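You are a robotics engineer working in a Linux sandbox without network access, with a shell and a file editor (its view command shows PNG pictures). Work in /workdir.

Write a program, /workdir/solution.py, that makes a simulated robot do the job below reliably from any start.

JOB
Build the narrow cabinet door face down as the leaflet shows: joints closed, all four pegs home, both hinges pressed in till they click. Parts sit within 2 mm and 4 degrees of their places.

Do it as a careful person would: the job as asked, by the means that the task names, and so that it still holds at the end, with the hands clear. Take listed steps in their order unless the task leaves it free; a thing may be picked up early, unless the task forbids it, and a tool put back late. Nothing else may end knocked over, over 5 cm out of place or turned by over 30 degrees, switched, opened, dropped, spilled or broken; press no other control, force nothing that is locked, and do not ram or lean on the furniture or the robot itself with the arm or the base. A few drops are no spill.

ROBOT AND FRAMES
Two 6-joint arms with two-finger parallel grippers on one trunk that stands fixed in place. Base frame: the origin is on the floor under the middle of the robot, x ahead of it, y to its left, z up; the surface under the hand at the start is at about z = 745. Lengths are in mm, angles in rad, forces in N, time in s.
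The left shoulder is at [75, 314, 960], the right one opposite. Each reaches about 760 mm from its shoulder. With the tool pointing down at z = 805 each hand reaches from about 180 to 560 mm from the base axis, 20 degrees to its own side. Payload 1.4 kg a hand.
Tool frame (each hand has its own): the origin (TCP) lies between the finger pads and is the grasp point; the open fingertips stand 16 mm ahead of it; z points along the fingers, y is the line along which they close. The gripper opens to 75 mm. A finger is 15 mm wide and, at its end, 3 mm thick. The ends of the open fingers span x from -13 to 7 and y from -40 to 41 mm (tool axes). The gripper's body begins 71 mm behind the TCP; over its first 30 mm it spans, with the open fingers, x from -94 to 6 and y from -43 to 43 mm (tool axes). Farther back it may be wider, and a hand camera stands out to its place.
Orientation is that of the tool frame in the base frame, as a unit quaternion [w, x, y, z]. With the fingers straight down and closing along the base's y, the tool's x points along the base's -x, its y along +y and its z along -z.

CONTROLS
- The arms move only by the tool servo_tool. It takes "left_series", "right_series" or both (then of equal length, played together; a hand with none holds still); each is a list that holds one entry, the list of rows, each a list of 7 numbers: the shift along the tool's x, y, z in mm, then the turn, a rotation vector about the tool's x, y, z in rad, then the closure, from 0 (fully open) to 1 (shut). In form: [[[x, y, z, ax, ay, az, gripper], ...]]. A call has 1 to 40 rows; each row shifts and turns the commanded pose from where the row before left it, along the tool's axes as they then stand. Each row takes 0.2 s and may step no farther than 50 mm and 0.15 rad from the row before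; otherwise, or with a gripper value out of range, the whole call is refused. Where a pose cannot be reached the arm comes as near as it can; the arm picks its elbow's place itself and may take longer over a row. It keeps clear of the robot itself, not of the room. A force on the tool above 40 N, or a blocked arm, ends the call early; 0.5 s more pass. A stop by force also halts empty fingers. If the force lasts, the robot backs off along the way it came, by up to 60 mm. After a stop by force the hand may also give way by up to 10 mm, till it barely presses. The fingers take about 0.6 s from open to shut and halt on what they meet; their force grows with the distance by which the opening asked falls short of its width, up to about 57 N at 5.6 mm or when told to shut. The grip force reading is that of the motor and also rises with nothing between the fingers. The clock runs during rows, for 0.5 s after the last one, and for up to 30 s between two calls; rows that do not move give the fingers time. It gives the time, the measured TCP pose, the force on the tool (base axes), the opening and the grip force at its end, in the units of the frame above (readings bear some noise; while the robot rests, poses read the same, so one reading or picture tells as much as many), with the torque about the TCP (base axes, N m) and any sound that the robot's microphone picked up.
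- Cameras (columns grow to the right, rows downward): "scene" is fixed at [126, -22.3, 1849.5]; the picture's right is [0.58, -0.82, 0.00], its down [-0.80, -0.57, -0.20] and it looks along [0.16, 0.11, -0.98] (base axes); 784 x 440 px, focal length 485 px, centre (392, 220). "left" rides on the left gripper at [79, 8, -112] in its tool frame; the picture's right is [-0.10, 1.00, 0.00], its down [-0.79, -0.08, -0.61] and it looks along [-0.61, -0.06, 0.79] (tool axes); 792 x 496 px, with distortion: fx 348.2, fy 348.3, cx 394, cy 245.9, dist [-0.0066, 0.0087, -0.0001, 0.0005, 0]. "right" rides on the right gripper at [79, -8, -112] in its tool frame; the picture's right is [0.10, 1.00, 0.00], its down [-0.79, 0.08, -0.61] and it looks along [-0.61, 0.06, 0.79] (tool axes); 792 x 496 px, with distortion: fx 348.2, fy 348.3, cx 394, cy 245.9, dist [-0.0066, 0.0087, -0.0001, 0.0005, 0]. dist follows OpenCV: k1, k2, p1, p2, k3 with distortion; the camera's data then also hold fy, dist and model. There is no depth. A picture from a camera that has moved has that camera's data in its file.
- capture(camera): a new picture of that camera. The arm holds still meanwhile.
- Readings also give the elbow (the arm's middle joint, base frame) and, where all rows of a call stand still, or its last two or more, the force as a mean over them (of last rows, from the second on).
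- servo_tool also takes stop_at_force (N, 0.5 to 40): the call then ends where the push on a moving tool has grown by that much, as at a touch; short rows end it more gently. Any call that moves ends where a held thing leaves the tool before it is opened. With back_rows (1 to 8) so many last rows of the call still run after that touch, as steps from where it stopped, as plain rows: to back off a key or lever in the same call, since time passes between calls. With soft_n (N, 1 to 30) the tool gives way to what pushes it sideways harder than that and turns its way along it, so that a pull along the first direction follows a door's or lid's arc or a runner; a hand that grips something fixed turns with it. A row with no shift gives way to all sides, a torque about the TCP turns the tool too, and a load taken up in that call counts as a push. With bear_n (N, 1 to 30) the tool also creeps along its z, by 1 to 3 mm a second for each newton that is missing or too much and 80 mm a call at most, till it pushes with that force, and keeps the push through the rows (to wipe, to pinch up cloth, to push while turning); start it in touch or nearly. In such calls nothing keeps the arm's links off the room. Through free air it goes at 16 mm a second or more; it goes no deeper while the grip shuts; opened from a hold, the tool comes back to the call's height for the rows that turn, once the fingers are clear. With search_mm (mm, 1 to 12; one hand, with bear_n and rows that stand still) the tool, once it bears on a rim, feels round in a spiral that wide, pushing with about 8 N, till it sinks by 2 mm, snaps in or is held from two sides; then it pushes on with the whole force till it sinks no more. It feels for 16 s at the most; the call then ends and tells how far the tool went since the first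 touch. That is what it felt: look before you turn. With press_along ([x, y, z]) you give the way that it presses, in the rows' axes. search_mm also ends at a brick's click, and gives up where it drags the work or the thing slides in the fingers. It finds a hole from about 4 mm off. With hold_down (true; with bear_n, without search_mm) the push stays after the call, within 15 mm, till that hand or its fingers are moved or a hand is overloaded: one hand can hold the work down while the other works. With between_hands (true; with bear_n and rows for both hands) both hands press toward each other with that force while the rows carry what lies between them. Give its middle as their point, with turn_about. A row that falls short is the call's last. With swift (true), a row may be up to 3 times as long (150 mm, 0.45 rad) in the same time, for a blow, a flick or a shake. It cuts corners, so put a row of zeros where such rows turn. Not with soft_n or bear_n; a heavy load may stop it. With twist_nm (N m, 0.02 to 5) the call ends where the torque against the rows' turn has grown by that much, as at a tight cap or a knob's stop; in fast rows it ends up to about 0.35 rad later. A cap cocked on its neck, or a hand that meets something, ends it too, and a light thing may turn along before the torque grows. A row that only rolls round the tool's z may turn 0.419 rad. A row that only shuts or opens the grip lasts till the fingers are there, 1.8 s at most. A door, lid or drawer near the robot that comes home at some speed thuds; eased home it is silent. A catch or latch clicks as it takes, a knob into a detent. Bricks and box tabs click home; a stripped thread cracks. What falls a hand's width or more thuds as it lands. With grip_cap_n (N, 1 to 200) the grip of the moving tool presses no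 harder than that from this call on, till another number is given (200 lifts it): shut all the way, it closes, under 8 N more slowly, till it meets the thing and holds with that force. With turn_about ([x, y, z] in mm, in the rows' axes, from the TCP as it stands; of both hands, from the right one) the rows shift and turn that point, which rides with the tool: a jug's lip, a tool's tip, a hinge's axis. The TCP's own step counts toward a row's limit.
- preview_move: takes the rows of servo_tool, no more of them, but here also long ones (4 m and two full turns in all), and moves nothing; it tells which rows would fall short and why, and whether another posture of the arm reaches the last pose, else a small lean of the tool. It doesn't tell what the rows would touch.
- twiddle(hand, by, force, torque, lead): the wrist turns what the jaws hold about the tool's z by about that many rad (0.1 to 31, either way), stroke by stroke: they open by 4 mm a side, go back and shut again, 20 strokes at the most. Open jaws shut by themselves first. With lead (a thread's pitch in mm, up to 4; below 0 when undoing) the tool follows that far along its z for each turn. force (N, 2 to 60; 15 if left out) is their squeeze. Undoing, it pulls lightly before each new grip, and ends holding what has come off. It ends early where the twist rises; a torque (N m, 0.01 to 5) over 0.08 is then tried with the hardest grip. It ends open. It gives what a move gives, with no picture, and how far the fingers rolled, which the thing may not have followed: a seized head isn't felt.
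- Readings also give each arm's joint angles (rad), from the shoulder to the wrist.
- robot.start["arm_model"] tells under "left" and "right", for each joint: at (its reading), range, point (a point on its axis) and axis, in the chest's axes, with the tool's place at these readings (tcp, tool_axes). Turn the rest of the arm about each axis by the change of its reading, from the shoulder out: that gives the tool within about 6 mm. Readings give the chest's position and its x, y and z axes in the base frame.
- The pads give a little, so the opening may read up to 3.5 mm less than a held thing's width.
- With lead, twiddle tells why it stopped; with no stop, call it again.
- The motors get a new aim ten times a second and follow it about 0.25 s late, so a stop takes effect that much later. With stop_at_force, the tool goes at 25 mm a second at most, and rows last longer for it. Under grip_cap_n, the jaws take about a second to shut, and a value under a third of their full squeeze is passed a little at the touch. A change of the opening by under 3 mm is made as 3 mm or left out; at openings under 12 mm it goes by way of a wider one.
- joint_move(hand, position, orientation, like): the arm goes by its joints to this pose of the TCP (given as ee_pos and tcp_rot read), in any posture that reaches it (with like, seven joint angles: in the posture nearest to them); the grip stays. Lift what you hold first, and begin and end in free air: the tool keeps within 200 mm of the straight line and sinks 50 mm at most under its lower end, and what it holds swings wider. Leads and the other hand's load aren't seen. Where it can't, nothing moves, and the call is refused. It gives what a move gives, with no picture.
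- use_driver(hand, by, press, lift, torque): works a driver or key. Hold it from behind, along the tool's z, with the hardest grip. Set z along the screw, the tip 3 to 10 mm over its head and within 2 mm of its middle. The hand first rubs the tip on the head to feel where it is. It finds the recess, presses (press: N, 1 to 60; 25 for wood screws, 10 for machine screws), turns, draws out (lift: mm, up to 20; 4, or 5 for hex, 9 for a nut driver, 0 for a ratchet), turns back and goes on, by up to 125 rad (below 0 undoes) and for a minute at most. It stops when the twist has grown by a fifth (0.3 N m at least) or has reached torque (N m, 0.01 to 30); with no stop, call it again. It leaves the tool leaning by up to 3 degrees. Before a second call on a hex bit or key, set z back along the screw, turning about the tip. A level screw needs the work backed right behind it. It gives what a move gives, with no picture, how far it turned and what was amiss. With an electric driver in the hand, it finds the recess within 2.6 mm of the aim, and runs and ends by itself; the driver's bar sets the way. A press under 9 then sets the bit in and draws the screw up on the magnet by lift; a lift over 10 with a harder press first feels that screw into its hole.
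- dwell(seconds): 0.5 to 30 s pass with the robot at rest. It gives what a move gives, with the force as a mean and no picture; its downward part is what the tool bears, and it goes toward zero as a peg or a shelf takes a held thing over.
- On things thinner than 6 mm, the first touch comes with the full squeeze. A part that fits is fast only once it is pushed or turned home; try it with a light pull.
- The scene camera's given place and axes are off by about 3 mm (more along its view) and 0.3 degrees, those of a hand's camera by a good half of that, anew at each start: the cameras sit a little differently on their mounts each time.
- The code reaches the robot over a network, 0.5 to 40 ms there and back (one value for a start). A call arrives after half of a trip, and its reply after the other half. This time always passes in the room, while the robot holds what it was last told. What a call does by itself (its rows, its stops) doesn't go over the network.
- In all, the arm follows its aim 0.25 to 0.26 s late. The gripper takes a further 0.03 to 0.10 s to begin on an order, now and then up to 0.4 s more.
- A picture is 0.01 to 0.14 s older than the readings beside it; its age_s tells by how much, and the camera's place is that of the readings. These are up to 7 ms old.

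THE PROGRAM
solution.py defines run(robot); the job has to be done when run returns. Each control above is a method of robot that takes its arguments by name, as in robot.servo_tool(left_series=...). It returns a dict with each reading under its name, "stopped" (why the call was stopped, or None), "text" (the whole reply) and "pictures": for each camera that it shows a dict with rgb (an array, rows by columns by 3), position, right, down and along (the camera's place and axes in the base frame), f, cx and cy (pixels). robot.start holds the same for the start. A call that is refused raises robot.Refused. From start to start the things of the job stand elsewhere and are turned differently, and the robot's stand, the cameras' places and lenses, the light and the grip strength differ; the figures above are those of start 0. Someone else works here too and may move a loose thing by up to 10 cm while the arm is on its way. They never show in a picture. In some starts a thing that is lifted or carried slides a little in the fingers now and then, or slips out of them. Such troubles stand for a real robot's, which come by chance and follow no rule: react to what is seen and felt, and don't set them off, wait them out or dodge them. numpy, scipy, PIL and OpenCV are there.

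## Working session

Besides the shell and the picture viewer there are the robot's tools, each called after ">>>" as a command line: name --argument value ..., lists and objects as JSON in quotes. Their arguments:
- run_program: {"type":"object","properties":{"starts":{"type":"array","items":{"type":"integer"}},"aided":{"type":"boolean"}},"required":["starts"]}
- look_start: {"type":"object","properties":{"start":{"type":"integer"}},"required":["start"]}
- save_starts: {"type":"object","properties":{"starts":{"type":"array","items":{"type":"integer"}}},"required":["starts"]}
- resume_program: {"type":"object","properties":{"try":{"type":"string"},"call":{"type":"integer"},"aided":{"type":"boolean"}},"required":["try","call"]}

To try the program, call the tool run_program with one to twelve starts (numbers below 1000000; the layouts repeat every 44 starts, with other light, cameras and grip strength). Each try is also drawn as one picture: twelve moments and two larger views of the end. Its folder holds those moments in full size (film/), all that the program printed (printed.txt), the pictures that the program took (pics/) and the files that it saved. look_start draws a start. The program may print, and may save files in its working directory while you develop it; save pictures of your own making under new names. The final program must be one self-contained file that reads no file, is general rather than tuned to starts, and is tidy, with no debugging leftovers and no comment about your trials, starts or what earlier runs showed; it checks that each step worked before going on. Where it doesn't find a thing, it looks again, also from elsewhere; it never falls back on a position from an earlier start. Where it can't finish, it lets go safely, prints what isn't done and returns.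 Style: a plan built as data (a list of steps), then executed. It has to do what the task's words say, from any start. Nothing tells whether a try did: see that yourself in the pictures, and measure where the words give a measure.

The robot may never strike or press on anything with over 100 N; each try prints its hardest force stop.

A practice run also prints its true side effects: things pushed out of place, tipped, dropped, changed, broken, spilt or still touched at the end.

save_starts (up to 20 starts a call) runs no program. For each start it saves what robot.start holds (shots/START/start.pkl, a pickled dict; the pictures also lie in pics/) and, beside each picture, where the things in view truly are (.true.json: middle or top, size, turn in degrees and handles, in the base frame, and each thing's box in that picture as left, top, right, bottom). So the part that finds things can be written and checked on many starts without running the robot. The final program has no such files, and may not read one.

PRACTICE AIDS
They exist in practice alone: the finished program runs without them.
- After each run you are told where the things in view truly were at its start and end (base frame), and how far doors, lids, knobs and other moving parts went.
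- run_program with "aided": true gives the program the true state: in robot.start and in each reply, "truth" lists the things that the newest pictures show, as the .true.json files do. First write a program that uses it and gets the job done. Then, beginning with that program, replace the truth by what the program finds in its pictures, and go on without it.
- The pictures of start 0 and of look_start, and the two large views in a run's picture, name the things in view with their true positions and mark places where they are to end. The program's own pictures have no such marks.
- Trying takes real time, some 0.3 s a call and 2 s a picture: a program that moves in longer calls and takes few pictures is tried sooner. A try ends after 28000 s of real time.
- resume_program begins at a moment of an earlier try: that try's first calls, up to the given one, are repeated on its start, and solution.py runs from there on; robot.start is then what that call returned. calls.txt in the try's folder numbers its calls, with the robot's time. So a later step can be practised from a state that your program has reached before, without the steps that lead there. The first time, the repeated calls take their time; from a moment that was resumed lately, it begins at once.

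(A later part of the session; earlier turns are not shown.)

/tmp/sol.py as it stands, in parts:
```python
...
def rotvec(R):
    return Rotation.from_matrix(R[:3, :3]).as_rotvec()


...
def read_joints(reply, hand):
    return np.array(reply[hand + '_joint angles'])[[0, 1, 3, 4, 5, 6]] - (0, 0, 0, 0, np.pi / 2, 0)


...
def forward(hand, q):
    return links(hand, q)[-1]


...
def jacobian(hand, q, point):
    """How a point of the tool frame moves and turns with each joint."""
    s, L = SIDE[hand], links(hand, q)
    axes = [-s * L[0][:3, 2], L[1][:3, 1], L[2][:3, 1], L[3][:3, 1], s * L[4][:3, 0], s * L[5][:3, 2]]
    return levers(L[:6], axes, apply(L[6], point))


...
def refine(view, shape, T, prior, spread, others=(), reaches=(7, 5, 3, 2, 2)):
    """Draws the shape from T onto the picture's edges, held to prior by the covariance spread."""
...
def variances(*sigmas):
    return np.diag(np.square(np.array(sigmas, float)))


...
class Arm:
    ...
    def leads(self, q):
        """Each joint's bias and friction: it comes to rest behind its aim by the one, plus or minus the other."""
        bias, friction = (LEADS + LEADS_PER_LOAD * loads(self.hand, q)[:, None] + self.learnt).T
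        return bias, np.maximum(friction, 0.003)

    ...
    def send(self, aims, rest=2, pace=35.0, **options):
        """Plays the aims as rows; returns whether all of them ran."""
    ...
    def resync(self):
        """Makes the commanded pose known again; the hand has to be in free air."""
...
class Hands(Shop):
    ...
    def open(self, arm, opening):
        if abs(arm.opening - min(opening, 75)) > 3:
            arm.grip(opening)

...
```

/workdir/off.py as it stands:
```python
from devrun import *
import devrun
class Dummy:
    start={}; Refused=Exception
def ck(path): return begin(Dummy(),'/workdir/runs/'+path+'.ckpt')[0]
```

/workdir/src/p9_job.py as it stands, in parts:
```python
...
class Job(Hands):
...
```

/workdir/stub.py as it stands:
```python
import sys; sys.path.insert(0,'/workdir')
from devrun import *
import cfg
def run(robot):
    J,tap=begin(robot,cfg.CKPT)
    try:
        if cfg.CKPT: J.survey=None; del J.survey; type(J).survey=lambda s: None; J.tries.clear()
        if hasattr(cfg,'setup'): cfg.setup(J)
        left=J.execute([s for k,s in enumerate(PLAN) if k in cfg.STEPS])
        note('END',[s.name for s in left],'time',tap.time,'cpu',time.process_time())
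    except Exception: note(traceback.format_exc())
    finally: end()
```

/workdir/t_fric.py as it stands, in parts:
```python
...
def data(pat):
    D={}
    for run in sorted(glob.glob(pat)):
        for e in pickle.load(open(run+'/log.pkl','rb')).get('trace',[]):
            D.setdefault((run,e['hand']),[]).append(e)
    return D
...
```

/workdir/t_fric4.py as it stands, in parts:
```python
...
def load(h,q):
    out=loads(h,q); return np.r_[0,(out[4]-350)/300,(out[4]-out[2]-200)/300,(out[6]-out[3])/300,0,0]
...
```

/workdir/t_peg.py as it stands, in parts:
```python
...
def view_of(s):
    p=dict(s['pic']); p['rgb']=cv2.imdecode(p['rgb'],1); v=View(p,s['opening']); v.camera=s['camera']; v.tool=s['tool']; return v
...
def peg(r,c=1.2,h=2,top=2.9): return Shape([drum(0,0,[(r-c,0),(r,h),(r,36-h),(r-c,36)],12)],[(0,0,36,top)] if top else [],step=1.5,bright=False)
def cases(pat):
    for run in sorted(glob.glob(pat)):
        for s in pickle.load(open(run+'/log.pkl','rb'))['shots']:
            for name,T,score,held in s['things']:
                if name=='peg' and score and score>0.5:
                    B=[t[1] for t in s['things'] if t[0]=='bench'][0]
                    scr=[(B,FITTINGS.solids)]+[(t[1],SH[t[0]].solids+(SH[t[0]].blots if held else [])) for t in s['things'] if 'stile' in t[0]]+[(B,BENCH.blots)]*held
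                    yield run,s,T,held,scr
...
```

```bash
cd /workdir; cat > t_peg2.py <<'EOF'
from t_peg import *
M_=[peg(3.75,top=2.55),peg(3.75,1.2,2.3,0),peg(3.75,1.2,2,0),peg(3.75,1.4,2.6,0),peg(3.8,1.3,2,2.5),peg(3.75,1.2,2,2.2)]
R={}
for run,s,T,held,scr in cases('runs/03[02]_*'):
    v=view_of(s); R.setdefault(held,[]).append([refine(v,m,T,T,variances(.7,.7,.7,.02,.02,.001),scr,(3,2,2)).score for m in M_])
for k,r in R.items(): print(k,len(r),np.mean(r,0),np.percentile(r,10,axis=0))
EOF
python3 t_peg2.py;  grep -v -e ' shove ' -e ckpt runs/032_start38/notes.txt | awk -F'[][]' '$2>=460' | cut -c1-210 | grep -v -e TRUTH -e ' over ' -e stooped | head -70
```

```text
False 68 [0.76 0.79 0.84 0.77 0.76 0.73] [0.55 0.6  0.62 0.57 0.56 0.54]
True 105 [0.74 0.62 0.58 0.6  0.73 0.7 ] [0.61 0.   0.   0.   0.61 0.57]
[468] took peg left True 6.50 [-0.16 -0.46  1.07 -0.32 -0.04 -0.33]
[470] hold left [ 8.36 -0.16 38.11] [ -7.69 -18.62 -44.68]
[514] touch [-0.62  0.98 14.55  0.    0.01  0.  ] [ 5.81 -0.16 41.61]
[579] touch [ 2.62 -0.81  6.84  0.01  0.01 -0.01] [ 5.42 -0.19 42.45]
[587] pressed 7 [ 2.83 -0.95 -2.37  0.    0.   -0.  ] [ 5.42 -0.19 42.45]
[590] left True [ 0.01  0.02 -0.36 -0.    0.   -0.  ]
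[590] PASSED far left peg
[590] STEP far right peg 1 inf
[590] fetch peg left 5.77 False [-46.47 278.09  -0.04] 0.01 grip [-0.41  1.55 40.02] [ 0.  0. -1.]
[599] took peg left True 6.70 [ 0.68 -0.59  0.6   0.09  0.06 -0.11]
[602] SETBACK the left arm was stopped: stopped in row 11 (left hand): the held thing left the tool; the commanded pose is now the measured one
[606] find peg True
[608] confirm peg 0 0
[608] unconfirmed peg True 76.40
[610] confirm peg 0.42 0.41
[610] STEP far right peg 2 inf
[610] fetch peg left 5.78 False [-47.5  233.05  -0.05] 0.02 grip [ 0.    1.6  40.02] [ 0.  0. -1.]
[618] took peg left True 6.50 [ 0.1  -0.95  0.98 -0.03 -0.02 -0.33]
[627] fetch peg right 1.39 True [-211.07   61.73   -0.06] 0.02 grip [-2.19 -2.19 40.  ] [ 0.12  0.12 -0.98]
[634] SETBACK the peg is not where it was
[636] find peg True
[638] confirm peg 0 0.11
[638] unconfirmed peg False 0.45
[642] confirm peg 0.11 0.21
[642] STEP far right peg 3 inf
[642] fetch peg right 1.43 True [-210.99   61.13   -0.07] 0.02 grip [ 1.55 -2.68 40.  ] [-0.09  0.15 -0.98]
[652] took peg right True 6.50 [ 0.19  0.65 -0.67  0.01  0.12 -0.07]
[654] hold right [ 3.65 -0.3  40.69] [ 10.2   -5.48 119.35]
[689] touch [-4.55 -1.19 16.23 -0.    0.01  0.  ] [ 3.69 -0.34 40.73]
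[724] touch [-0.95 -0.4   5.43  0.   -0.   -0.  ] [ 3.68 -0.36 40.73]
[737] pressed 7 [ 0.79 -0.06 -1.16 -0.   -0.01  0.  ] [ 3.68 -0.36 40.73]
[740] left True [-0.    0.02 -0.18 -0.   -0.    0.  ]
[740] PASSED far right peg
[740] STEP near right peg 1 inf
[740] fetch peg left 5.27 True [  2.69 277.01  -0.05] 0.03 grip [-5.4  -5.4  38.36] [ 0.45  0.45 -0.77]
[751] took peg left True 6.30 [-0.03 -0.45  0.84 -0.16  0.09 -0.17]
[753] hold left [17.93  0.42 35.4 ] [ 15.87 -37.96  42.84]
[787] SETBACK the left arm cannot reach that far
[798] STEP near right peg 2 inf
[798] fetch peg right 0.81 True [-174.15 -116.29   -0.08] 0.03 grip [ 1.55 -0.41 40.02] [ 0.  0. -1.]
[803] SETBACK the peg is not where it was
[805] find peg True
[807] confirm peg 0 0.11
[807] unconfirmed peg False 0.97
[811] confirm peg 0.11 0.12
[811] STEP near right peg 3 inf
[811] fetch peg right 0.81 True [-174.29 -116.23   -0.08] 0.03 grip [-1.13 -1.13 40.02] [ 0.  0. -1.]
[822] took peg right True 6.50 [ 0.75 -0.66  0.12 -0.19 -0.45 -0.09]
[824] hold right [-1.82  0.17 40.47] [ -0.     0.5  -43.94]
[843] touch [-1.45 -0.09 15.19 -0.    0.    0.  ] [-2.01  0.2  40.67]
[858] touch [ 0.11  0.28  9.61 -0.    0.   -0.  ] [-2.04  0.2  40.84]
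[870] pressed 7 [ 0.15 -0.3  -1.12  0.    0.   -0.  ] [-2.04  0.2  40.84]
[873] left True [ 0.01  0.01 -0.58 -0.    0.    0.  ]
[873] PASSED near right peg
[873] STEP near left peg 1 inf
[873] SETBACK no grip takes the peg to its place
[875] STEP near left peg 2 inf
[875] SETBACK no grip takes the peg to its place
[877] STEP near left peg 3 inf
[877] SETBACK no grip takes the peg to its place
[879] STEP near left peg 4 inf
[879] SETBACK no grip takes the peg to its place
[881] STEP near left peg 5 inf
[881] SETBACK no grip takes the peg to its place
[883] STEP near left peg 6 inf
[883] SETBACK no grip takes the peg to its place
[885] STEP near left peg 7 inf
[885] SETBACK no grip takes the peg to its place
[887] STEP near left peg 8 inf
[887] SETBACK no grip takes the peg to its place
```

```bash
cd /workdir; cat > tr.py <<'EOF'
import sys,pickle,numpy as np
np.set_printoptions(precision=0,suppress=True,linewidth=220,formatter={'float':lambda x:'%4.0f'%x})
run=sys.argv[1].replace('_','_start'); a,b=map(int,sys.argv[2:4])
for e in pickle.load(open(f'/workdir/runs/{run}/log.pkl','rb'))['trace']:
    if a<=e['n']<=b: print(e['n'],e['hand'][0],'way',''.join('0+-'[int(w)] for w in e['way']),'mv',1000*(e['q']-e['before']),'err',1000*(e['aim']-e['strain']-e['q']-e['bias']-e['friction']*e['way'])*abs(e['way']),'q1-3',100*e['q'][1:4],'F',e['force'])
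EOF
python3 tr.py 032_38 754 787; grep -e ' over ' runs/032_start38/notes.txt | cut -c1-120
```

```text
754 l way ++-+-- mv [ 593  405 -820  182 -553 -854] err [   0    5   -2    3    4    1] q1-3 [ 114   72   62] F [   3   -3    0]
756 l way ++-+00 mv [   0   47  -37   17    0   -2] err [   2    3   -6    4   -0   -0] q1-3 [ 118   68   64] F [   2   -3   -0]
757 l way 0+0--0 mv [   0    0    0  -10  -14    0] err [   0    2   -0    1    5   -0] q1-3 [ 118   68   63] F [   2   -2    0]
758 l way 0+000- mv [   0    6   -7   -6    0  -21] err [   0   -4   -0   -0   -0    2] q1-3 [ 119   68   62] F [   2   -2   -0]
759 l way 000+00 mv [   0   10  -21   32    0    0] err [   0    0    0  -17   -0   -0] q1-3 [ 120   65   65] F [   3   -3    0]
761 l way 000-++ mv [   0    2   -1    1   14   20] err [   0    0    0   -5   -3   -2] q1-3 [ 120   65   65] F [   2   -3   -0]
762 l way 0-0-0+ mv [   0   -7   -5  -10    7    7] err [   0    1    0    6    0    1] q1-3 [ 119   65   64] F [  -2    2    1]
763 l way 0+0+-0 mv [   2    5   17    9  -12    3] err [   0    3   -0    4    2    0] q1-3 [ 120   66   65] F [  -0   -0   -3]
764 l way 0-0-+0 mv [   0  -14  -11  -16   19    0] err [   0    4    0    5   -4    0] q1-3 [ 118   65   64] F [  -1    1    1]
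765 l way 0+0+0+ mv [   0   26  -17   26    4   12] err [   0  -12    0  -10    0   -0] q1-3 [ 121   64   66] F [  -0   -0   -0]
766 l way 0-0+-- mv [   0  -15    9    9  -13  -12] err [   0    7    0   -6    2   -3] q1-3 [ 120   65   67] F [  -3    3    0]
767 l way 0+0-0- mv [   2    1    8  -26   -5  -10] err [   0    6   -0    9   -0    1] q1-3 [ 120   65   65] F [   0   -1   -1]
769 l way 0+0+++ mv [   0    2   -1    2   23   10] err [   0    1    0    4   -3    3] q1-3 [ 120   65   65] F [   1   -1   -0]
770 l way 000+0+ mv [   0    5    3    6    2   12] err [   0    0   -0   -1    0    1] q1-3 [ 120   66   65] F [   2   -3   -0]
771 l way 0-0--0 mv [   0   -3  -12    4   -6    4] err [   0   -7    0  -10    0    0] q1-3 [ 120   64   66] F [  -1    1    1]
772 l way 000-0- mv [   0   -4    0   -5   -1   -7] err [   0   -0    0    4   -0   -2] q1-3 [ 120   64   65] F [  -0    0    0]
773 l way 0+0+0- mv [   0    7    0   10   -4   -5] err [   0    0    0   -3   -0   -1] q1-3 [ 120   64   66] F [   1   -1   -1]
774 l way 000-0- mv [   0    0   12  -19    2  -20] err [   0    0   -0   12   -0    5] q1-3 [ 120   66   64] F [  -0    1   -1]
775 l way 0-0+0+ mv [   0   -5  -31   26   -2   14] err [   0   -5    0  -19   -0    2] q1-3 [ 120   62   67] F [  -0    0    1]
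777 l way 0+0000 mv [   1   16   10   -3   -2    6] err [   0    5    0    0   -0    0] q1-3 [ 122   64   67] F [   1   -2   -2]
778 l way -+-+-- mv [  -7   15  -42   15   -5  -13] err [  -2   -8   26   -6   -5    0] q1-3 [ 123   59   68] F [   2   -2    0]
779 l way --++-0 mv [  -5  -31   23   32   -3   -3] err [   3   17   -8  -23   -1   -0] q1-3 [ 120   62   71] F [  -3    3    0]
780 l way ++---+ mv [   9   21  -54  -12   -4    9] err [   1   -0   24    5    2   -2] q1-3 [ 122   56   70] F [   2   -2   -0]
781 l way 0+-++- mv [   0    3  -26   66    7   -4] err [   0   -1    9  -17   -2   -2] q1-3 [ 122   54   77] F [   2   -3    0]
782 l way 00+--- mv [   0    6   29  -19  -10   -3] err [   0    0  -22    1    5    1] q1-3 [ 123   56   75] F [   1   -1   -0]
783 l way 0-+-++ mv [   0  -11   11  -42   12    5] err [   0   -3   19   -8   -4   -0] q1-3 [ 122   58   71] F [  -1    0    1]
784 l way 0-++-0 mv [   0  -14   14    7  -16    7] err [   0   11  -13    7    8    0] q1-3 [ 120   59   71] F [  -1    0    1]
785 l way 0+-++- mv [   0   30  -79   36   16  -11] err [   0  -14   52  -16   -3   -0] q1-3 [ 123   51   75] F [   1   -2   -0]
786 l way 0-++-0 mv [   0   -7  -17   70  -12   -3] err [   0   -7   29  -48    5   -0] q1-3 [ 123   49   82] F [  -0    0    1]
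787 l way 0-+-++ mv [   0  -17    3  -29   14    5] err [   0   11   18  -17   -5    1] q1-3 [ 121   50   79] F [  -0   -0    1]
[497] over [-0.52  0.47 -0.32  0.01  0.    0.  ] [ 6.03 -0.13 41.1 ] [2.14 0.38 4.58]
[523] over [ 0.79 -0.16  1.1  -0.    0.02  0.02] [ 5.42 -0.19 42.45] [2.06 0.35 4.38]
[676] over [-0.73 -0.17 -0.58 -0.   -0.01 -0.01] [ 3.67 -0.36 40.73] [0.51 0.32 0.61]
[714] over [ 1.22  1.47  0.87 -0.   -0.    0.01] [ 3.68 -0.36 40.73] [0.51 0.27 0.63]
[776] over [-1.81  1.75  6.42  0.01  0.02  0.01] [17.81  0.28 35.35] [1.24 0.3  2.8 ]
[832] over [ 0.12 -0.21 -0.56 -0.01  0.    0.03] [-2.01  0.2  40.67] [1.94 0.51 3.56]
[847] over [-0.23  0.01  0.21  0.    0.01  0.  ] [-2.03  0.2  40.72] [1.94 0.5  3.56]
```

```bash
cd /workdir; cat > tr.py <<'EOF'
import sys,pickle,numpy as np
np.set_printoptions(precision=0,suppress=True,linewidth=220,formatter={'float':lambda x:'%4.0f'%x})
run=sys.argv[1].replace('_','_start'); a,b=map(int,sys.argv[2:4]); last=None
L=pickle.load(open(f'/workdir/runs/{run}/log.pkl','rb')); tm={n:r['time'] for n,_,r in L['log']}
for e in L['trace']:
    if a<=e['n']<=b: print(e['n'],e['hand'][0],''.join('0+-'[int(w)] for w in e['way']),'daim',1000*(e['aim']-last['aim'])[1:5],'mv',1000*(e['q']-e['before'])[1:5],'lead',1000*(e['aim']-e['strain']-e['q'])[1:5],'q2 %.2f'%e['q'][2],'dt %.1f'%(tm[e['n']]-tm[last['n']]),e['in_step'])
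    last=e
EOF
python3 tr.py 032_38 756 787
```

```text
756 l ++-+00 daim [  49  -44   21    0] mv [  47  -37   17    0] lead [  31  -24   17  -10] q2 0.68 dt 1.7 True
757 l 0+0--0 daim [   1    3  -42  -12] mv [   0    0  -10  -14] lead [  32  -21  -15   -8] q2 0.68 dt 1.4 True
758 l 0+000- daim [   1    0    0    0] mv [   6   -7   -6    0] lead [  27  -14   -9   -8] q2 0.68 dt 1.1 True
759 l 000+00 daim [   0    0   40    0] mv [  10  -21   32    0] lead [  17    7   -2   -8] q2 0.65 dt 1.3 True
761 l 000-++ daim [   0    0  -20   35] mv [   2   -1    1   14] lead [  15    8  -23   13] q2 0.65 dt 1.5 True
762 l 0-0-0+ daim [ -65    0   -1    0] mv [  -7   -5  -10    7] lead [ -43   13  -14    6] q2 0.65 dt 2.3 True
763 l 0+0+-0 daim [  80   -0   37  -29] mv [   5   17    9  -12] lead [  31   -5   14  -11] q2 0.67 dt 3.0 True
764 l 0-0-+0 daim [ -85    0  -42   41] mv [ -14  -11  -16   19] lead [ -39    6  -13   11] q2 0.65 dt 3.1 True
765 l 0+0+0+ daim [  83    0   42    0] mv [  26  -17   26    4] lead [  18   23    3    7] q2 0.64 dt 2.9 True
766 l 0-0+-- daim [ -70  -11    8  -31] mv [ -15    9    9  -13] lead [ -37    3    2  -12] q2 0.65 dt 2.5 True
767 l 0+0-0- daim [  69    0  -36    0] mv [   1    8  -26   -5] lead [  31   -5   -8   -7] q2 0.65 dt 2.3 True
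769 l 0+0+++ daim [  -0    0   23   40] mv [   2   -1    2   23] lead [  29   -4   13   11] q2 0.65 dt 1.6 True
770 l 000+0+ daim [  -0    0    3    0] mv [   5    3    6    2] lead [  23   -7   10    9] q2 0.66 dt 1.1 True
771 l 0-0--0 daim [ -75    0  -30  -28] mv [  -3  -12    4   -6] lead [ -49    5  -23  -14] q2 0.64 dt 2.7 True
772 l 000-0- daim [   3    0    3    0] mv [  -4    0   -5   -1] lead [ -41    5  -15  -13] q2 0.64 dt 1.1 True
773 l 0+0+0- daim [  76    0   33    0] mv [   7    0   10   -4] lead [  27    5    8   -9] q2 0.64 dt 2.7 True
774 l 000-0- daim [  -0    0  -32    0] mv [   0   12  -19    2] lead [  27   -7   -5  -11] q2 0.66 dt 1.4 True
775 l 0-0+0+ daim [ -83    0   24    0] mv [  -5  -31   26   -2] lead [ -51   24   -7   -9] q2 0.62 dt 2.5 True
777 l 0+0000 daim [  98  -12    0   -0] mv [  16   10   -3   -2] lead [  32    2   -4   -7] q2 0.64 dt 4.1 True
778 l -+-+-- daim [   1  -39   16  -13] mv [  15  -42   15   -5] lead [  18    6   -1  -19] q2 0.59 dt 1.5 True
779 l --++-0 daim [ -79   24   31    2] mv [ -31   23   32   -3] lead [ -31    5  -18  -16] q2 0.62 dt 1.9 True
780 l ++---+ daim [  76  -58  -27  -10] mv [  21  -54  -12   -4] lead [  26    4   -9  -13] q2 0.56 dt 1.7 True
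781 l 0+-++- daim [   5  -37   96   32] mv [   3  -26   66    7] lead [  25  -11  -12   12] q2 0.54 dt 1.4 True
782 l 00+--- daim [  -1   30  -32  -33] mv [   6   29  -19  -10] lead [  19   -9  -13  -10] q2 0.56 dt 1.3 True
783 l 0-+-++ daim [ -83   49  -78   33] mv [ -11   11  -42   12] lead [ -51   32  -22   10] q2 0.58 dt 2.1 True
784 l 0-++-0 daim [   1  -17   53  -35] mv [ -14   14    7  -16] lead [ -37   -1   13   -6] q2 0.59 dt 1.3 True
785 l 0+-++- daim [  80  -47   15   38] mv [  30  -79   36   16] lead [  13   31  -11   10] q2 0.51 dt 1.9 True
786 l 0-++-0 daim [ -73   -4   63  -34] mv [  -7  -17   70  -12] lead [ -55   41  -42   -9] q2 0.49 dt 2.0 True
787 l 0-+-++ daim [  -1  -11  -48   34] mv [ -17    3  -29   14] lead [ -37   31  -32    8] q2 0.50 dt 1.5 True
```

```bash
cd /workdir; cat > solution.py <<'EOF'
import sys; sys.path.insert(0,'/workdir')
from devrun import *
np.set_printoptions(formatter={'float':lambda x:'%4.0f'%x})
def run(robot):
    J=Job(robot); a=J.arms[1]; e=np.eye(6)/1000
    q0=np.array([0.3,0.75,0.66,0.95,0.1,0.0])
    print(forward('left',q0)[:3,3])
    a.send([q0],3)
    def go(d,pace,rest=2):
        b=a.q.copy(); a.send([a.aim+d],rest,pace); return 'mv %s lead %s'%(1000*(a.q-b)[1:4],1000*(a.aim-a.q)[1:4])
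    for pace in (20,6,2,0.7):
        a.send([q0-60*e[1]+60*e[2]+80*e[3]],2,6); a.send([q0+60*e[2]],2,3); go(0*e[1],1)
        print('pace',pace,'prep',go(-60*e[2],2),'| j3+',go(60*e[3],pace),'| rest',go(0*e[3],1,6),'| j2-',go(-50*e[2],2))
    for pace in (20,6,2):
        a.send([q0-60*e[1]+60*e[2]+80*e[3]],2,6); a.send([q0+60*e[2]],2,3); go(0*e[1],1)
        print('pace',pace,'prep',go(-60*e[2],2),'| j1-',go(-80*e[1],pace),'| j1+',go(90*e[1],pace),'| j2-',go(-50*e[2],2))
    for pace in (20,6,2):
        a.send([q0-60*e[1]+60*e[2]+80*e[3]],2,6); a.send([q0+60*e[2]],2,3); go(0*e[1],1)
        print('pace',pace,'prep',go(-60*e[2],2),'| j4-',go(-60*e[4],pace),'| j4+',go(60*e[4],pace),'| j2+',go(60*e[2],pace))
EOF
```

```text
(no output)
```

>>> run_program --starts '[38]' --aided true

```text
start 38: the program ran to its end; ended at 173 s after 71 calls; force stops 0; side effects: none; picture: runs/033_start38/film.png
truly, at the start (base frame, mm): bored stile middle [560.0, -42.0, 763.0], turned -90.0 degrees; plain stile middle [582.0, 343.0, 763.0], turned 174.0 degrees; door rail middle [342.0, -130.0, 763.0], turned 34.0 degrees; door rail middle [342.0, -366.0, 763.0], turned 35.0 degrees; raised door panel middle [515.0, -327.0, 760.0], turned -90.0 degrees; walnut peg middle [509.0, 238.0, 772.0], turned -90.0 degrees; walnut peg middle [509.0, 193.0, 772.0], turned -90.0 degrees; walnut peg middle [559.0, 238.0, 772.0], turned -90.0 degrees; walnut peg middle [559.0, 193.0, 772.0], turned -90.0 degrees; press-in hinge middle [317.0, 240.0, 766.0], turned -32.0 degrees; press-in hinge middle [448.0, 215.0, 766.0], turned 44.0 degrees; door layout board middle [547.0, -42.0, 756.0], turned -90.0 degrees; cabinet door leaflet middle [710.0, -41.0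, 887.0], turned -90.0 degrees
truly, at the end (base frame, mm): bored stile middle [560.0, -42.0, 763.0], turned -90.0 degrees; plain stile middle [582.0, 343.0, 763.0], turned 174.0 degrees; door rail middle [342.0, -130.0, 763.0], turned 34.0 degrees; door rail middle [342.0, -366.0, 763.0], turned 35.0 degrees; raised door panel middle [515.0, -327.0, 760.0], turned -90.0 degrees; walnut peg middle [509.0, 238.0, 772.0], turned -90.0 degrees; walnut peg middle [509.0, 193.0, 772.0], turned -90.0 degrees; walnut peg middle [559.0, 238.0, 772.0], turned -90.0 degrees; walnut peg middle [559.0, 193.0, 772.0], turned -90.0 degrees; press-in hinge middle [317.0, 240.0, 766.0], turned -32.0 degrees; press-in hinge middle [448.0, 215.0, 766.0], turned 44.0 degrees; cabinet door leaflet middle [710.0, -41.0, 887.0], turned -90.0 degrees; door layout board middle [547.0, -42.0, 756.0], turned -90.0 degrees
[ 609  148 1051]
pace 20 prep mv [   7  -49  -20] lead [   6    7  -13] | j3+ mv [   0    1   25] lead [   6    6   22] | rest mv [   0    0    0] lead [   6    6   22] | j2- mv [  -7  -40   21] lead [  13   -4    1]
pace 6 prep mv [   7  -56  -17] lead [  13    2  -10] | j3+ mv [   1   -2   38] lead [  12    4   12] | rest mv [   0    0    0] lead [  12    4   12] | j2- mv [   0  -57   18] lead [  12   11   -6]
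pace 2 prep mv [  20  -89    2] lead [   6   28  -17] | j3+ mv [   3    9   42] lead [   3   19    1] | rest mv [   0    0    0] lead [   3   19    1] | j2- mv [   0  -72   21] lead [   3   41  -20]
pace 0.7 prep mv [  14  -65  -11] lead [   1   18  -20] | j3+ mv [   1    2   32] lead [   0   16    8] | rest mv [   0    2    0] lead [   0   14    8] | j2- mv [  -3  -21   10] lead [   3  -15   -2]
pace 20 prep mv [   3  -38   -9] lead [  12    2  -15] | j1- mv [ -38   -9   -9] lead [ -30   11   -6] | j1+ mv [  24   18   -5] lead [  36   -7   -1] | j2- mv [  25  -61   11] lead [  11    4  -12]
pace 6 prep mv [   3  -68  -21] lead [  12   19  -13] | j1- mv [ -28   -7    6] lead [ -40   26  -19] | j1+ mv [  14   20   -7] lead [  36    6  -12] | j2- mv [  30  -54    7] lead [   6   10  -19]
pace 2 prep mv [   1  -52  -11] lead [  19    9  -13] | j1- mv [ -38   -2    6] lead [ -23   11  -19] | j1+ mv [  45  -10  -13] lead [  22   21   -6] | j2- mv [  18  -80   21] lead [   4   51  -27]
pace 20 prep mv [  14  -66  -16] lead [   1   26  -24] | j4- mv [  -4    5   -5] lead [   5   21  -19] | j4+ mv [   0  -12    0] lead [   5   33  -19] | j2+ mv [   5   48    8] lead [   0   45  -27]
pace 6 prep mv [  14  -69  -10] lead [   5   40  -26] | j4- mv [   0    3   -2] lead [   5   37  -24] | j4+ mv [   0   -3    0] lead [   5   40  -24] | j2+ mv [   7   57    3] lead [  -2   43  -27]
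pace 2 prep mv [  15  -80  -13] lead [   0   44  -34] | j4- mv [  11  -10    7] lead [ -11   54  -41] | j4+ mv [  -2   19  -12] lead [  -9   35  -29] | j2+ mv [   7   68   -9] lead [ -16   27  -20]
```

```bash
cd /workdir; cp stub.py solution.py; cat > t_noise.py <<'EOF'
from t_fric import *
np.set_printoptions(precision=2)
D={**data('runs/030_*'),**data('runs/032_*')}
from p1_geometry import loads as ld
R=[]
for key,E in D.items():
    prev=None
    for e in E:
        mv=e['q']-e['before']
        ok=e['free'] and e['in_step'] and abs(e['force'][2])<3.5 and (mv[1:4]*e['way'][1:4]>.004).all()
        if not ok: continue
        b,f=(LEADS+LEADS_PER_LOAD*ld(key[1],e['q'])[:,None]).T
        r=1000*(e['aim']-e['strain']-e['q']-b-f*e['way'])
        bend=e['q'][2]-0.24; 
        R.append((bend,*r[1:4],*e['way'][1:4],np.linalg.norm(mv),e['n']-prev[0] if prev else 99,prev[1] if prev else 0,prev[2] if prev else 0)); prev=(e['n'],r[2],bend)
R=np.array(R)
for lo,hi in ((0,.45),(.45,.6),(.6,.8),(.8,1.1),(1.1,1.5),(1.5,3)):
    S=R[(R[:,0]>lo)&(R[:,0]<=hi)]; C=np.corrcoef(S[:,1:4].T)
    N=S[(S[:,8]<4)&(abs(S[:,10]-S[:,0])<.15)]
    print(lo,hi,len(S),'mean',S[:,1:4].mean(0),'sd',S[:,1:4].std(0),'corr12,23,13',C[[0,1,0],[1,2,2]],'way2 effect',np.polyfit(S[:,5],S[:,2],1)[0].round(1),'auto',np.corrcoef(N[:,2],N[:,9])[0,1].round(2),len(N))
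EOF
python3 t_noise.py
```

```text
0 0.45 13 mean [ 16.44 -33.3   19.5 ] sd [30.14 68.15 33.91] corr12,23,13 [-0.97 -0.98  0.99] way2 effect 16.7 auto 0.83 3
0.45 0.6 21 mean [ 0.84  3.98 -4.59] sd [ 6.09 13.83  7.56] corr12,23,13 [-0.72 -0.75  0.8 ] way2 effect 2.2 auto -1.0 2
0.6 0.8 43 mean [ 2.06 -0.54  0.54] sd [5.34 9.91 7.68] corr12,23,13 [-0.79 -0.52  0.57] way2 effect 1.8 auto 0.64 13
0.8 1.1 109 mean [ 1.05 -0.61 -0.13] sd [4.11 7.1  5.53] corr12,23,13 [-0.8  -0.82  0.66] way2 effect 0.8 auto 0.58 29
1.1 1.5 225 mean [ 0.16  0.78 -1.36] sd [4.39 6.38 5.1 ] corr12,23,13 [-0.72 -0.71  0.33] way2 effect 0.0 auto 0.63 66
1.5 3 425 mean [-0.58  0.62 -0.89] sd [4.3  5.37 5.17] corr12,23,13 [-0.51 -0.6   0.1 ] way2 effect 0.7 auto 0.54 144/workdir/t_noise.py:20: RankWarning: Polyfit may be poorly conditioned
  print(lo,hi,len(S),'mean',S[:,1:4].mean(0),'sd',S[:,1:4].std(0),'corr12,23,13',C[[0,1,0],[1,2,2]],'way2 effect',np.polyfit(S[:,5],S[:,2],1)[0].round(1),'auto',np.corrcoef(N[:,2],N[:,9])[0,1].round(2),len(N))
```

```bash
cd /workdir; cat > t_noise2.py <<'EOF'
from t_fric import *
np.set_printoptions(precision=2)
L=pickle.load(open('runs/032_start38/log.pkl','rb'))
print(L['log'][300][2]['text'][:900])
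E=[]
for n,_,r in L['log']:
    q=read_joints(r,'left'); T=forward('left',q); w,x,y,z=r['left_tcp_rot']; R=Rotation.from_quat([x,y,z,w]).as_matrix()
    E.append(np.r_[np.array(r['left_ee_pos'])-T[:3,3],1000*rotvec(R@T[:3,:3].T),r['chest position']])
E=np.array(E); print(E.mean(0),E.std(0))
EOF
python3 t_noise2.py
```

```text
time: 576.9
left_ee_pos: [436.0, -48.0, 781.2]
left_tcp_rot: [0.147, 0.715, 0.674, -0.112]
left_ft_force: [-3.3, -0.1, 3.9]
left_mean force: [-2.1, -0.14, 4.57]
left_moment: [0.09, -0.05, 0.0]
left_opening: 51.7
left_finger_force: 53.2
left_joint angles: [0.731, 0.956, 0.0, 1.216, 0.686, 1.325, -0.864]
left_elbow: [235.1, 143.0, 1112.2]
right_ee_pos: [253.5, -334.7, 998.9]
right_tcp_rot: [-0.001, 0.002, 1.0, 0.0]
right_ft_force: [0.4, -0.9, -0.4]
right_mean force: [0.11, 0.36, -0.21]
right_moment: [0.01, -0.01, -0.03]
right_opening: 70.1
right_finger_force: 0.1
right_joint angles: [-0.147, -0.119, 0.0, 1.862, 1.4, 1.571, -0.143]
right_elbow: [49.1, -297.9, 1222.0]
left joints allow a turn about the tool's z of: [1.047, -2.967]
chest position: [-0.1, -0.1, 959.8]
chest axes: [[1.0, 0.0, 0.0001], [0.0, 1.0, 0.0], [-0.0001, 0.0, 1.0]]
[  0.02  -0.01  -0.1   -0.19  -0.01  -0.16  -0.01  -0.1  959.8 ] [0.3  0.24 0.25 0.8  1.18 1.13 0.04 0.01 0.  ]
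```

```bash
cd /workdir; cat > solution.py <<'EOF'
import sys; sys.path.insert(0,'/workdir')
from devrun import *
np.set_printoptions(formatter={'float':lambda x:'%4.0f'%x})
def run(robot):
    J=Job(robot); a=J.arms[1]; e=np.eye(6)/1000
    q0=np.array([0.3,0.75,0.75,0.85,0.1,0.0])
    a.send([q0],3)
    d=100*(e[1]+e[2]+e[3]+e[0]+e[4])
    for pace in (45,10,3):
        a.resync(); out=[]
        for k in range(6):
            a.send([q0+d],2,pace); u=1000*(a.aim-a.q); a.send([q0],2,pace); v=1000*(a.aim-a.q)
            print('pace',pace,u[:5],v[:5])
    for row in ([0,0,0,0,0,.0004,0],[0,.04,0,0,0,0,0]):
        for k in range(3):
            r=robot.servo_tool(left_series=[[row]*40]*1); 
            r=robot.servo_tool(left_series=[[row]*40]*1); print(r['left_joint angles'],r['left_ee_pos'])
EOF
```

```text
(no output)
```

>>> run_program --starts '[38]' --aided true

```text
start 38: the program ran to its end; ended at 267 s after 52 calls; force stops 0; side effects: none; picture: runs/034_start38/film.png
truly, at the start (base frame, mm): bored stile middle [560.0, -42.0, 763.0], turned -90.0 degrees; plain stile middle [582.0, 343.0, 763.0], turned 174.0 degrees; door rail middle [342.0, -130.0, 763.0], turned 34.0 degrees; door rail middle [342.0, -366.0, 763.0], turned 35.0 degrees; raised door panel middle [515.0, -327.0, 760.0], turned -90.0 degrees; walnut peg middle [509.0, 238.0, 772.0], turned -90.0 degrees; walnut peg middle [509.0, 193.0, 772.0], turned -90.0 degrees; walnut peg middle [559.0, 238.0, 772.0], turned -90.0 degrees; walnut peg middle [559.0, 193.0, 772.0], turned -90.0 degrees; press-in hinge middle [317.0, 240.0, 766.0], turned -32.0 degrees; press-in hinge middle [448.0, 215.0, 766.0], turned 44.0 degrees; door layout board middle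 [547.0, -42.0, 756.0], turned -90.0 degrees; cabinet door leaflet middle [710.0, -41.0, 887.0], turned -90.0 degrees
truly, at the end (base frame, mm): bored stile middle [560.0, -42.0, 763.0], turned -90.0 degrees; plain stile middle [582.0, 343.0, 763.0], turned 174.0 degrees; door rail middle [342.0, -130.0, 763.0], turned 34.0 degrees; door rail middle [342.0, -366.0, 763.0], turned 35.0 degrees; raised door panel middle [515.0, -327.0, 760.0], turned -90.0 degrees; walnut peg middle [509.0, 238.0, 772.0], turned -90.0 degrees; walnut peg middle [509.0, 193.0, 772.0], turned -90.0 degrees; walnut peg middle [559.0, 238.0, 772.0], turned -90.0 degrees; walnut peg middle [559.0, 193.0, 772.0], turned -90.0 degrees; press-in hinge middle [317.0, 240.0, 766.0], turned -32.0 degrees; press-in hinge middle [448.0, 215.0, 766.0], turned 44.0 degrees; cabinet door leaflet middle [710.0, -41.0, 887.0], turned -90.0 degrees; door layout board middle [547.0, -42.0, 756.0], turned -90.0 degrees
pace 45 [   2    9   30   -8   13] [   2  -23    1  -26   -6]
pace 45 [   7   16    9   13   19] [   0  -55   29  -33   -8]
pace 45 [   2   28    5   16   15] [   0  -32  -14  -12   -8]
pace 45 [   6   19   -7   28   15] [  -5  -21   -7  -12  -11]
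pace 45 [   6   35  -17   28   15] [  -2  -37   17  -35   -8]
pace 45 [  -1    7   35    2    8] [   0  -39    6  -19   -6]
pace 10 [   9   31   -3   23   12] [  -7  -32    3  -17   -5]
pace 10 [   2   24   12    9   13] [  -9  -27  -27  -10   -8]
pace 10 [   7   17   16   13   10] [  -7  -46    6  -28   -8]
pace 10 [  11   23    7   15   12] [  -7  -44    6  -31   -8]
pace 10 [  11   24   16    8   15] [  -7  -56   36  -35   -6]
pace 10 [   7   16   30    2    8] [  -9  -37    1  -19   -8]
pace 3 [   6   21   14    6   12] [  -9  -35  -13  -14  -10]
pace 3 [   7   23    9   15   15] [  -7  -37   -2  -19   -5]
pace 3 [   9   30   -3   20   15] [ -11  -37  -16  -17  -10]
pace 3 [   9   33   -2   20   17] [  -9  -34  -21  -17   -8]
pace 3 [   9   33   -7   21   10] [  -9  -37   -9  -16  -10]
pace 3 [   7   17   12    6   10] [ -11  -46    6  -24  -13]
[0.307, 0.782, 0.0, 0.74, 0.862, 1.677, -0.01] [618.4, 142.2, 1015.2]
[0.305, 0.778, 0.0, 0.75, 0.857, 1.677, -0.033] [618.4, 143.6, 1014.3]
[0.307, 0.771, 0.0, 0.735, 0.859, 1.677, -0.061] [620.0, 143.6, 1023.8]
[0.307, 0.77, 0.0, 0.74, 0.857, 1.679, -0.061] [619.1, 143.6, 1023.6]
[0.307, 0.768, 0.0, 0.742, 0.857, 1.679, -0.063] [618.8, 143.7, 1023.8]
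[0.307, 0.764, 0.0, 0.744, 0.855, 1.679, -0.063] [618.9, 144.1, 1023.7]
```

```bash
cd /workdir; cat > solution.py <<'EOF'
import sys; sys.path.insert(0,'/workdir')
from devrun import *
np.set_printoptions(formatter={'float':lambda x:'%4.0f'%x})
def run(robot):
    J=Job(robot); a=J.arms[1]; e=np.eye(6)/1000
    q0=np.array([0.3,0.75,0.95,0.65,0.1,0.0])
    a.send([q0],3); a.send([a.q+a.leads(a.q)[0]],3)
    def lead(r):
        q=read_joints(r,'left'); w=np.r_[np.array(r.get('left_mean force',r['left_ft_force']))/1000,r['left_moment']]
        return -1000*jacobian('left',q,(0,0,0)).T@w/STIFFNESS,q
    Z=[0.]*7
    for name,rows in (('rest',[]),('0.01',[[0,.01,0,0,0,0,0],[0,-.01,0,0,0,0,0]]),('0.3',[[0,.3,0,0,0,0,0],[0,-.3,0,0,0,0,0]]),('2',[[0,2,0,0,0,0,0],[0,-2,0,0,0,0,0]]),
                      ('z5',[[0,0,5,0,0,0,0],[0,0,-5,0,0,0,0]]),('z2x8',[[0,0,2,0,0,0,0],[0,0,-2,0,0,0,0]]*8),('rest',[])):
        out=[lead(robot.servo_tool(left_series=[rows+[Z]*6])) for k in range(9)]
        print(name,'j1',np.array([o[0][1] for o in out]),'j2',np.array([o[0][2]+0 for o in out]),'q2',np.array([1000*(o[1][2]-q0[2]) for o in out]))
EOF
```

```text
(no output)
```

>>> run_program --starts '[38]' --aided true

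```text
start 38: the program ran to its end; ended at 157 s after 65 calls; force stops 0; side effects: none; picture: runs/035_start38/film.png
truly, at the start (base frame, mm): bored stile middle [560.0, -42.0, 763.0], turned -90.0 degrees; plain stile middle [582.0, 343.0, 763.0], turned 174.0 degrees; door rail middle [342.0, -130.0, 763.0], turned 34.0 degrees; door rail middle [342.0, -366.0, 763.0], turned 35.0 degrees; raised door panel middle [515.0, -327.0, 760.0], turned -90.0 degrees; walnut peg middle [509.0, 238.0, 772.0], turned -90.0 degrees; walnut peg middle [509.0, 193.0, 772.0], turned -90.0 degrees; walnut peg middle [559.0, 238.0, 772.0], turned -90.0 degrees; walnut peg middle [559.0, 193.0, 772.0], turned -90.0 degrees; press-in hinge middle [317.0, 240.0, 766.0], turned -32.0 degrees; press-in hinge middle [448.0, 215.0, 766.0], turned 44.0 degrees; door layout board middle [547.0, -42.0, 756.0], turned -90.0 degrees; cabinet door leaflet middle [710.0, -41.0, 887.0], turned -90.0 degrees
truly, at the end (base frame, mm): bored stile middle [560.0, -42.0, 763.0], turned -90.0 degrees; plain stile middle [582.0, 343.0, 763.0], turned 174.0 degrees; door rail middle [342.0, -130.0, 763.0], turned 34.0 degrees; door rail middle [342.0, -366.0, 763.0], turned 35.0 degrees; raised door panel middle [515.0, -327.0, 760.0], turned -90.0 degrees; walnut peg middle [509.0, 238.0, 772.0], turned -90.0 degrees; walnut peg middle [509.0, 193.0, 772.0], turned -90.0 degrees; walnut peg middle [559.0, 238.0, 772.0], turned -90.0 degrees; walnut peg middle [559.0, 193.0, 772.0], turned -90.0 degrees; press-in hinge middle [317.0, 240.0, 766.0], turned -32.0 degrees; press-in hinge middle [448.0, 215.0, 766.0], turned 44.0 degrees; cabinet door leaflet middle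 [710.0, -41.0, 887.0], turned -90.0 degrees; door layout board middle [547.0, -42.0, 756.0], turned -90.0 degrees
rest j1 [   2    1    2   -1    1    2    2    1    1] j2 [   6    6    6    4    5    6    5    4    5] q2 [  61   61   61   61   61   62   62   62   62]
0.01 j1 [   3    1    2    2    1    1    1   -1    2] j2 [   6    4    5    6    4    4    4    2    5] q2 [  62   62   62   64   64   64   64   64   64]
0.3 j1 [  -4   -4   -7   -4   -7   -6   -5   -4   -3] j2 [  -3   -5   -8   -6  -10   -9   -8   -6   -5] q2 [  64   64   62   62   61   61   59   57   57]
2 j1 [  -3   -5   -3   -4   -4   -3   -5   -6   -5] j2 [  -4   -8   -3   -5   -5   -5   -7   -8   -7] q2 [  57   57   55   55   54   54   54   52   52]
z5 j1 [  -4   -6    1    3    0    4   -3    1   -0] j2 [  -5   -9    0    5   -1    5   -4    1   -2] q2 [  47   45   41   40   41   40   41   40   40]
z2x8 j1 [  -1    0    1    2   -0   -2    2    4   -0] j2 [  -2    1    4    3    0   -4    4    5    1] q2 [  40   40   40   40   40   40   40   40   40]
rest j1 [  -0    1    0    1    1    1    2    0   -0] j2 [   1    2    2    1    1    2    2    1    1] q2 [  40   40   40   40   40   40   40   40   40]
```

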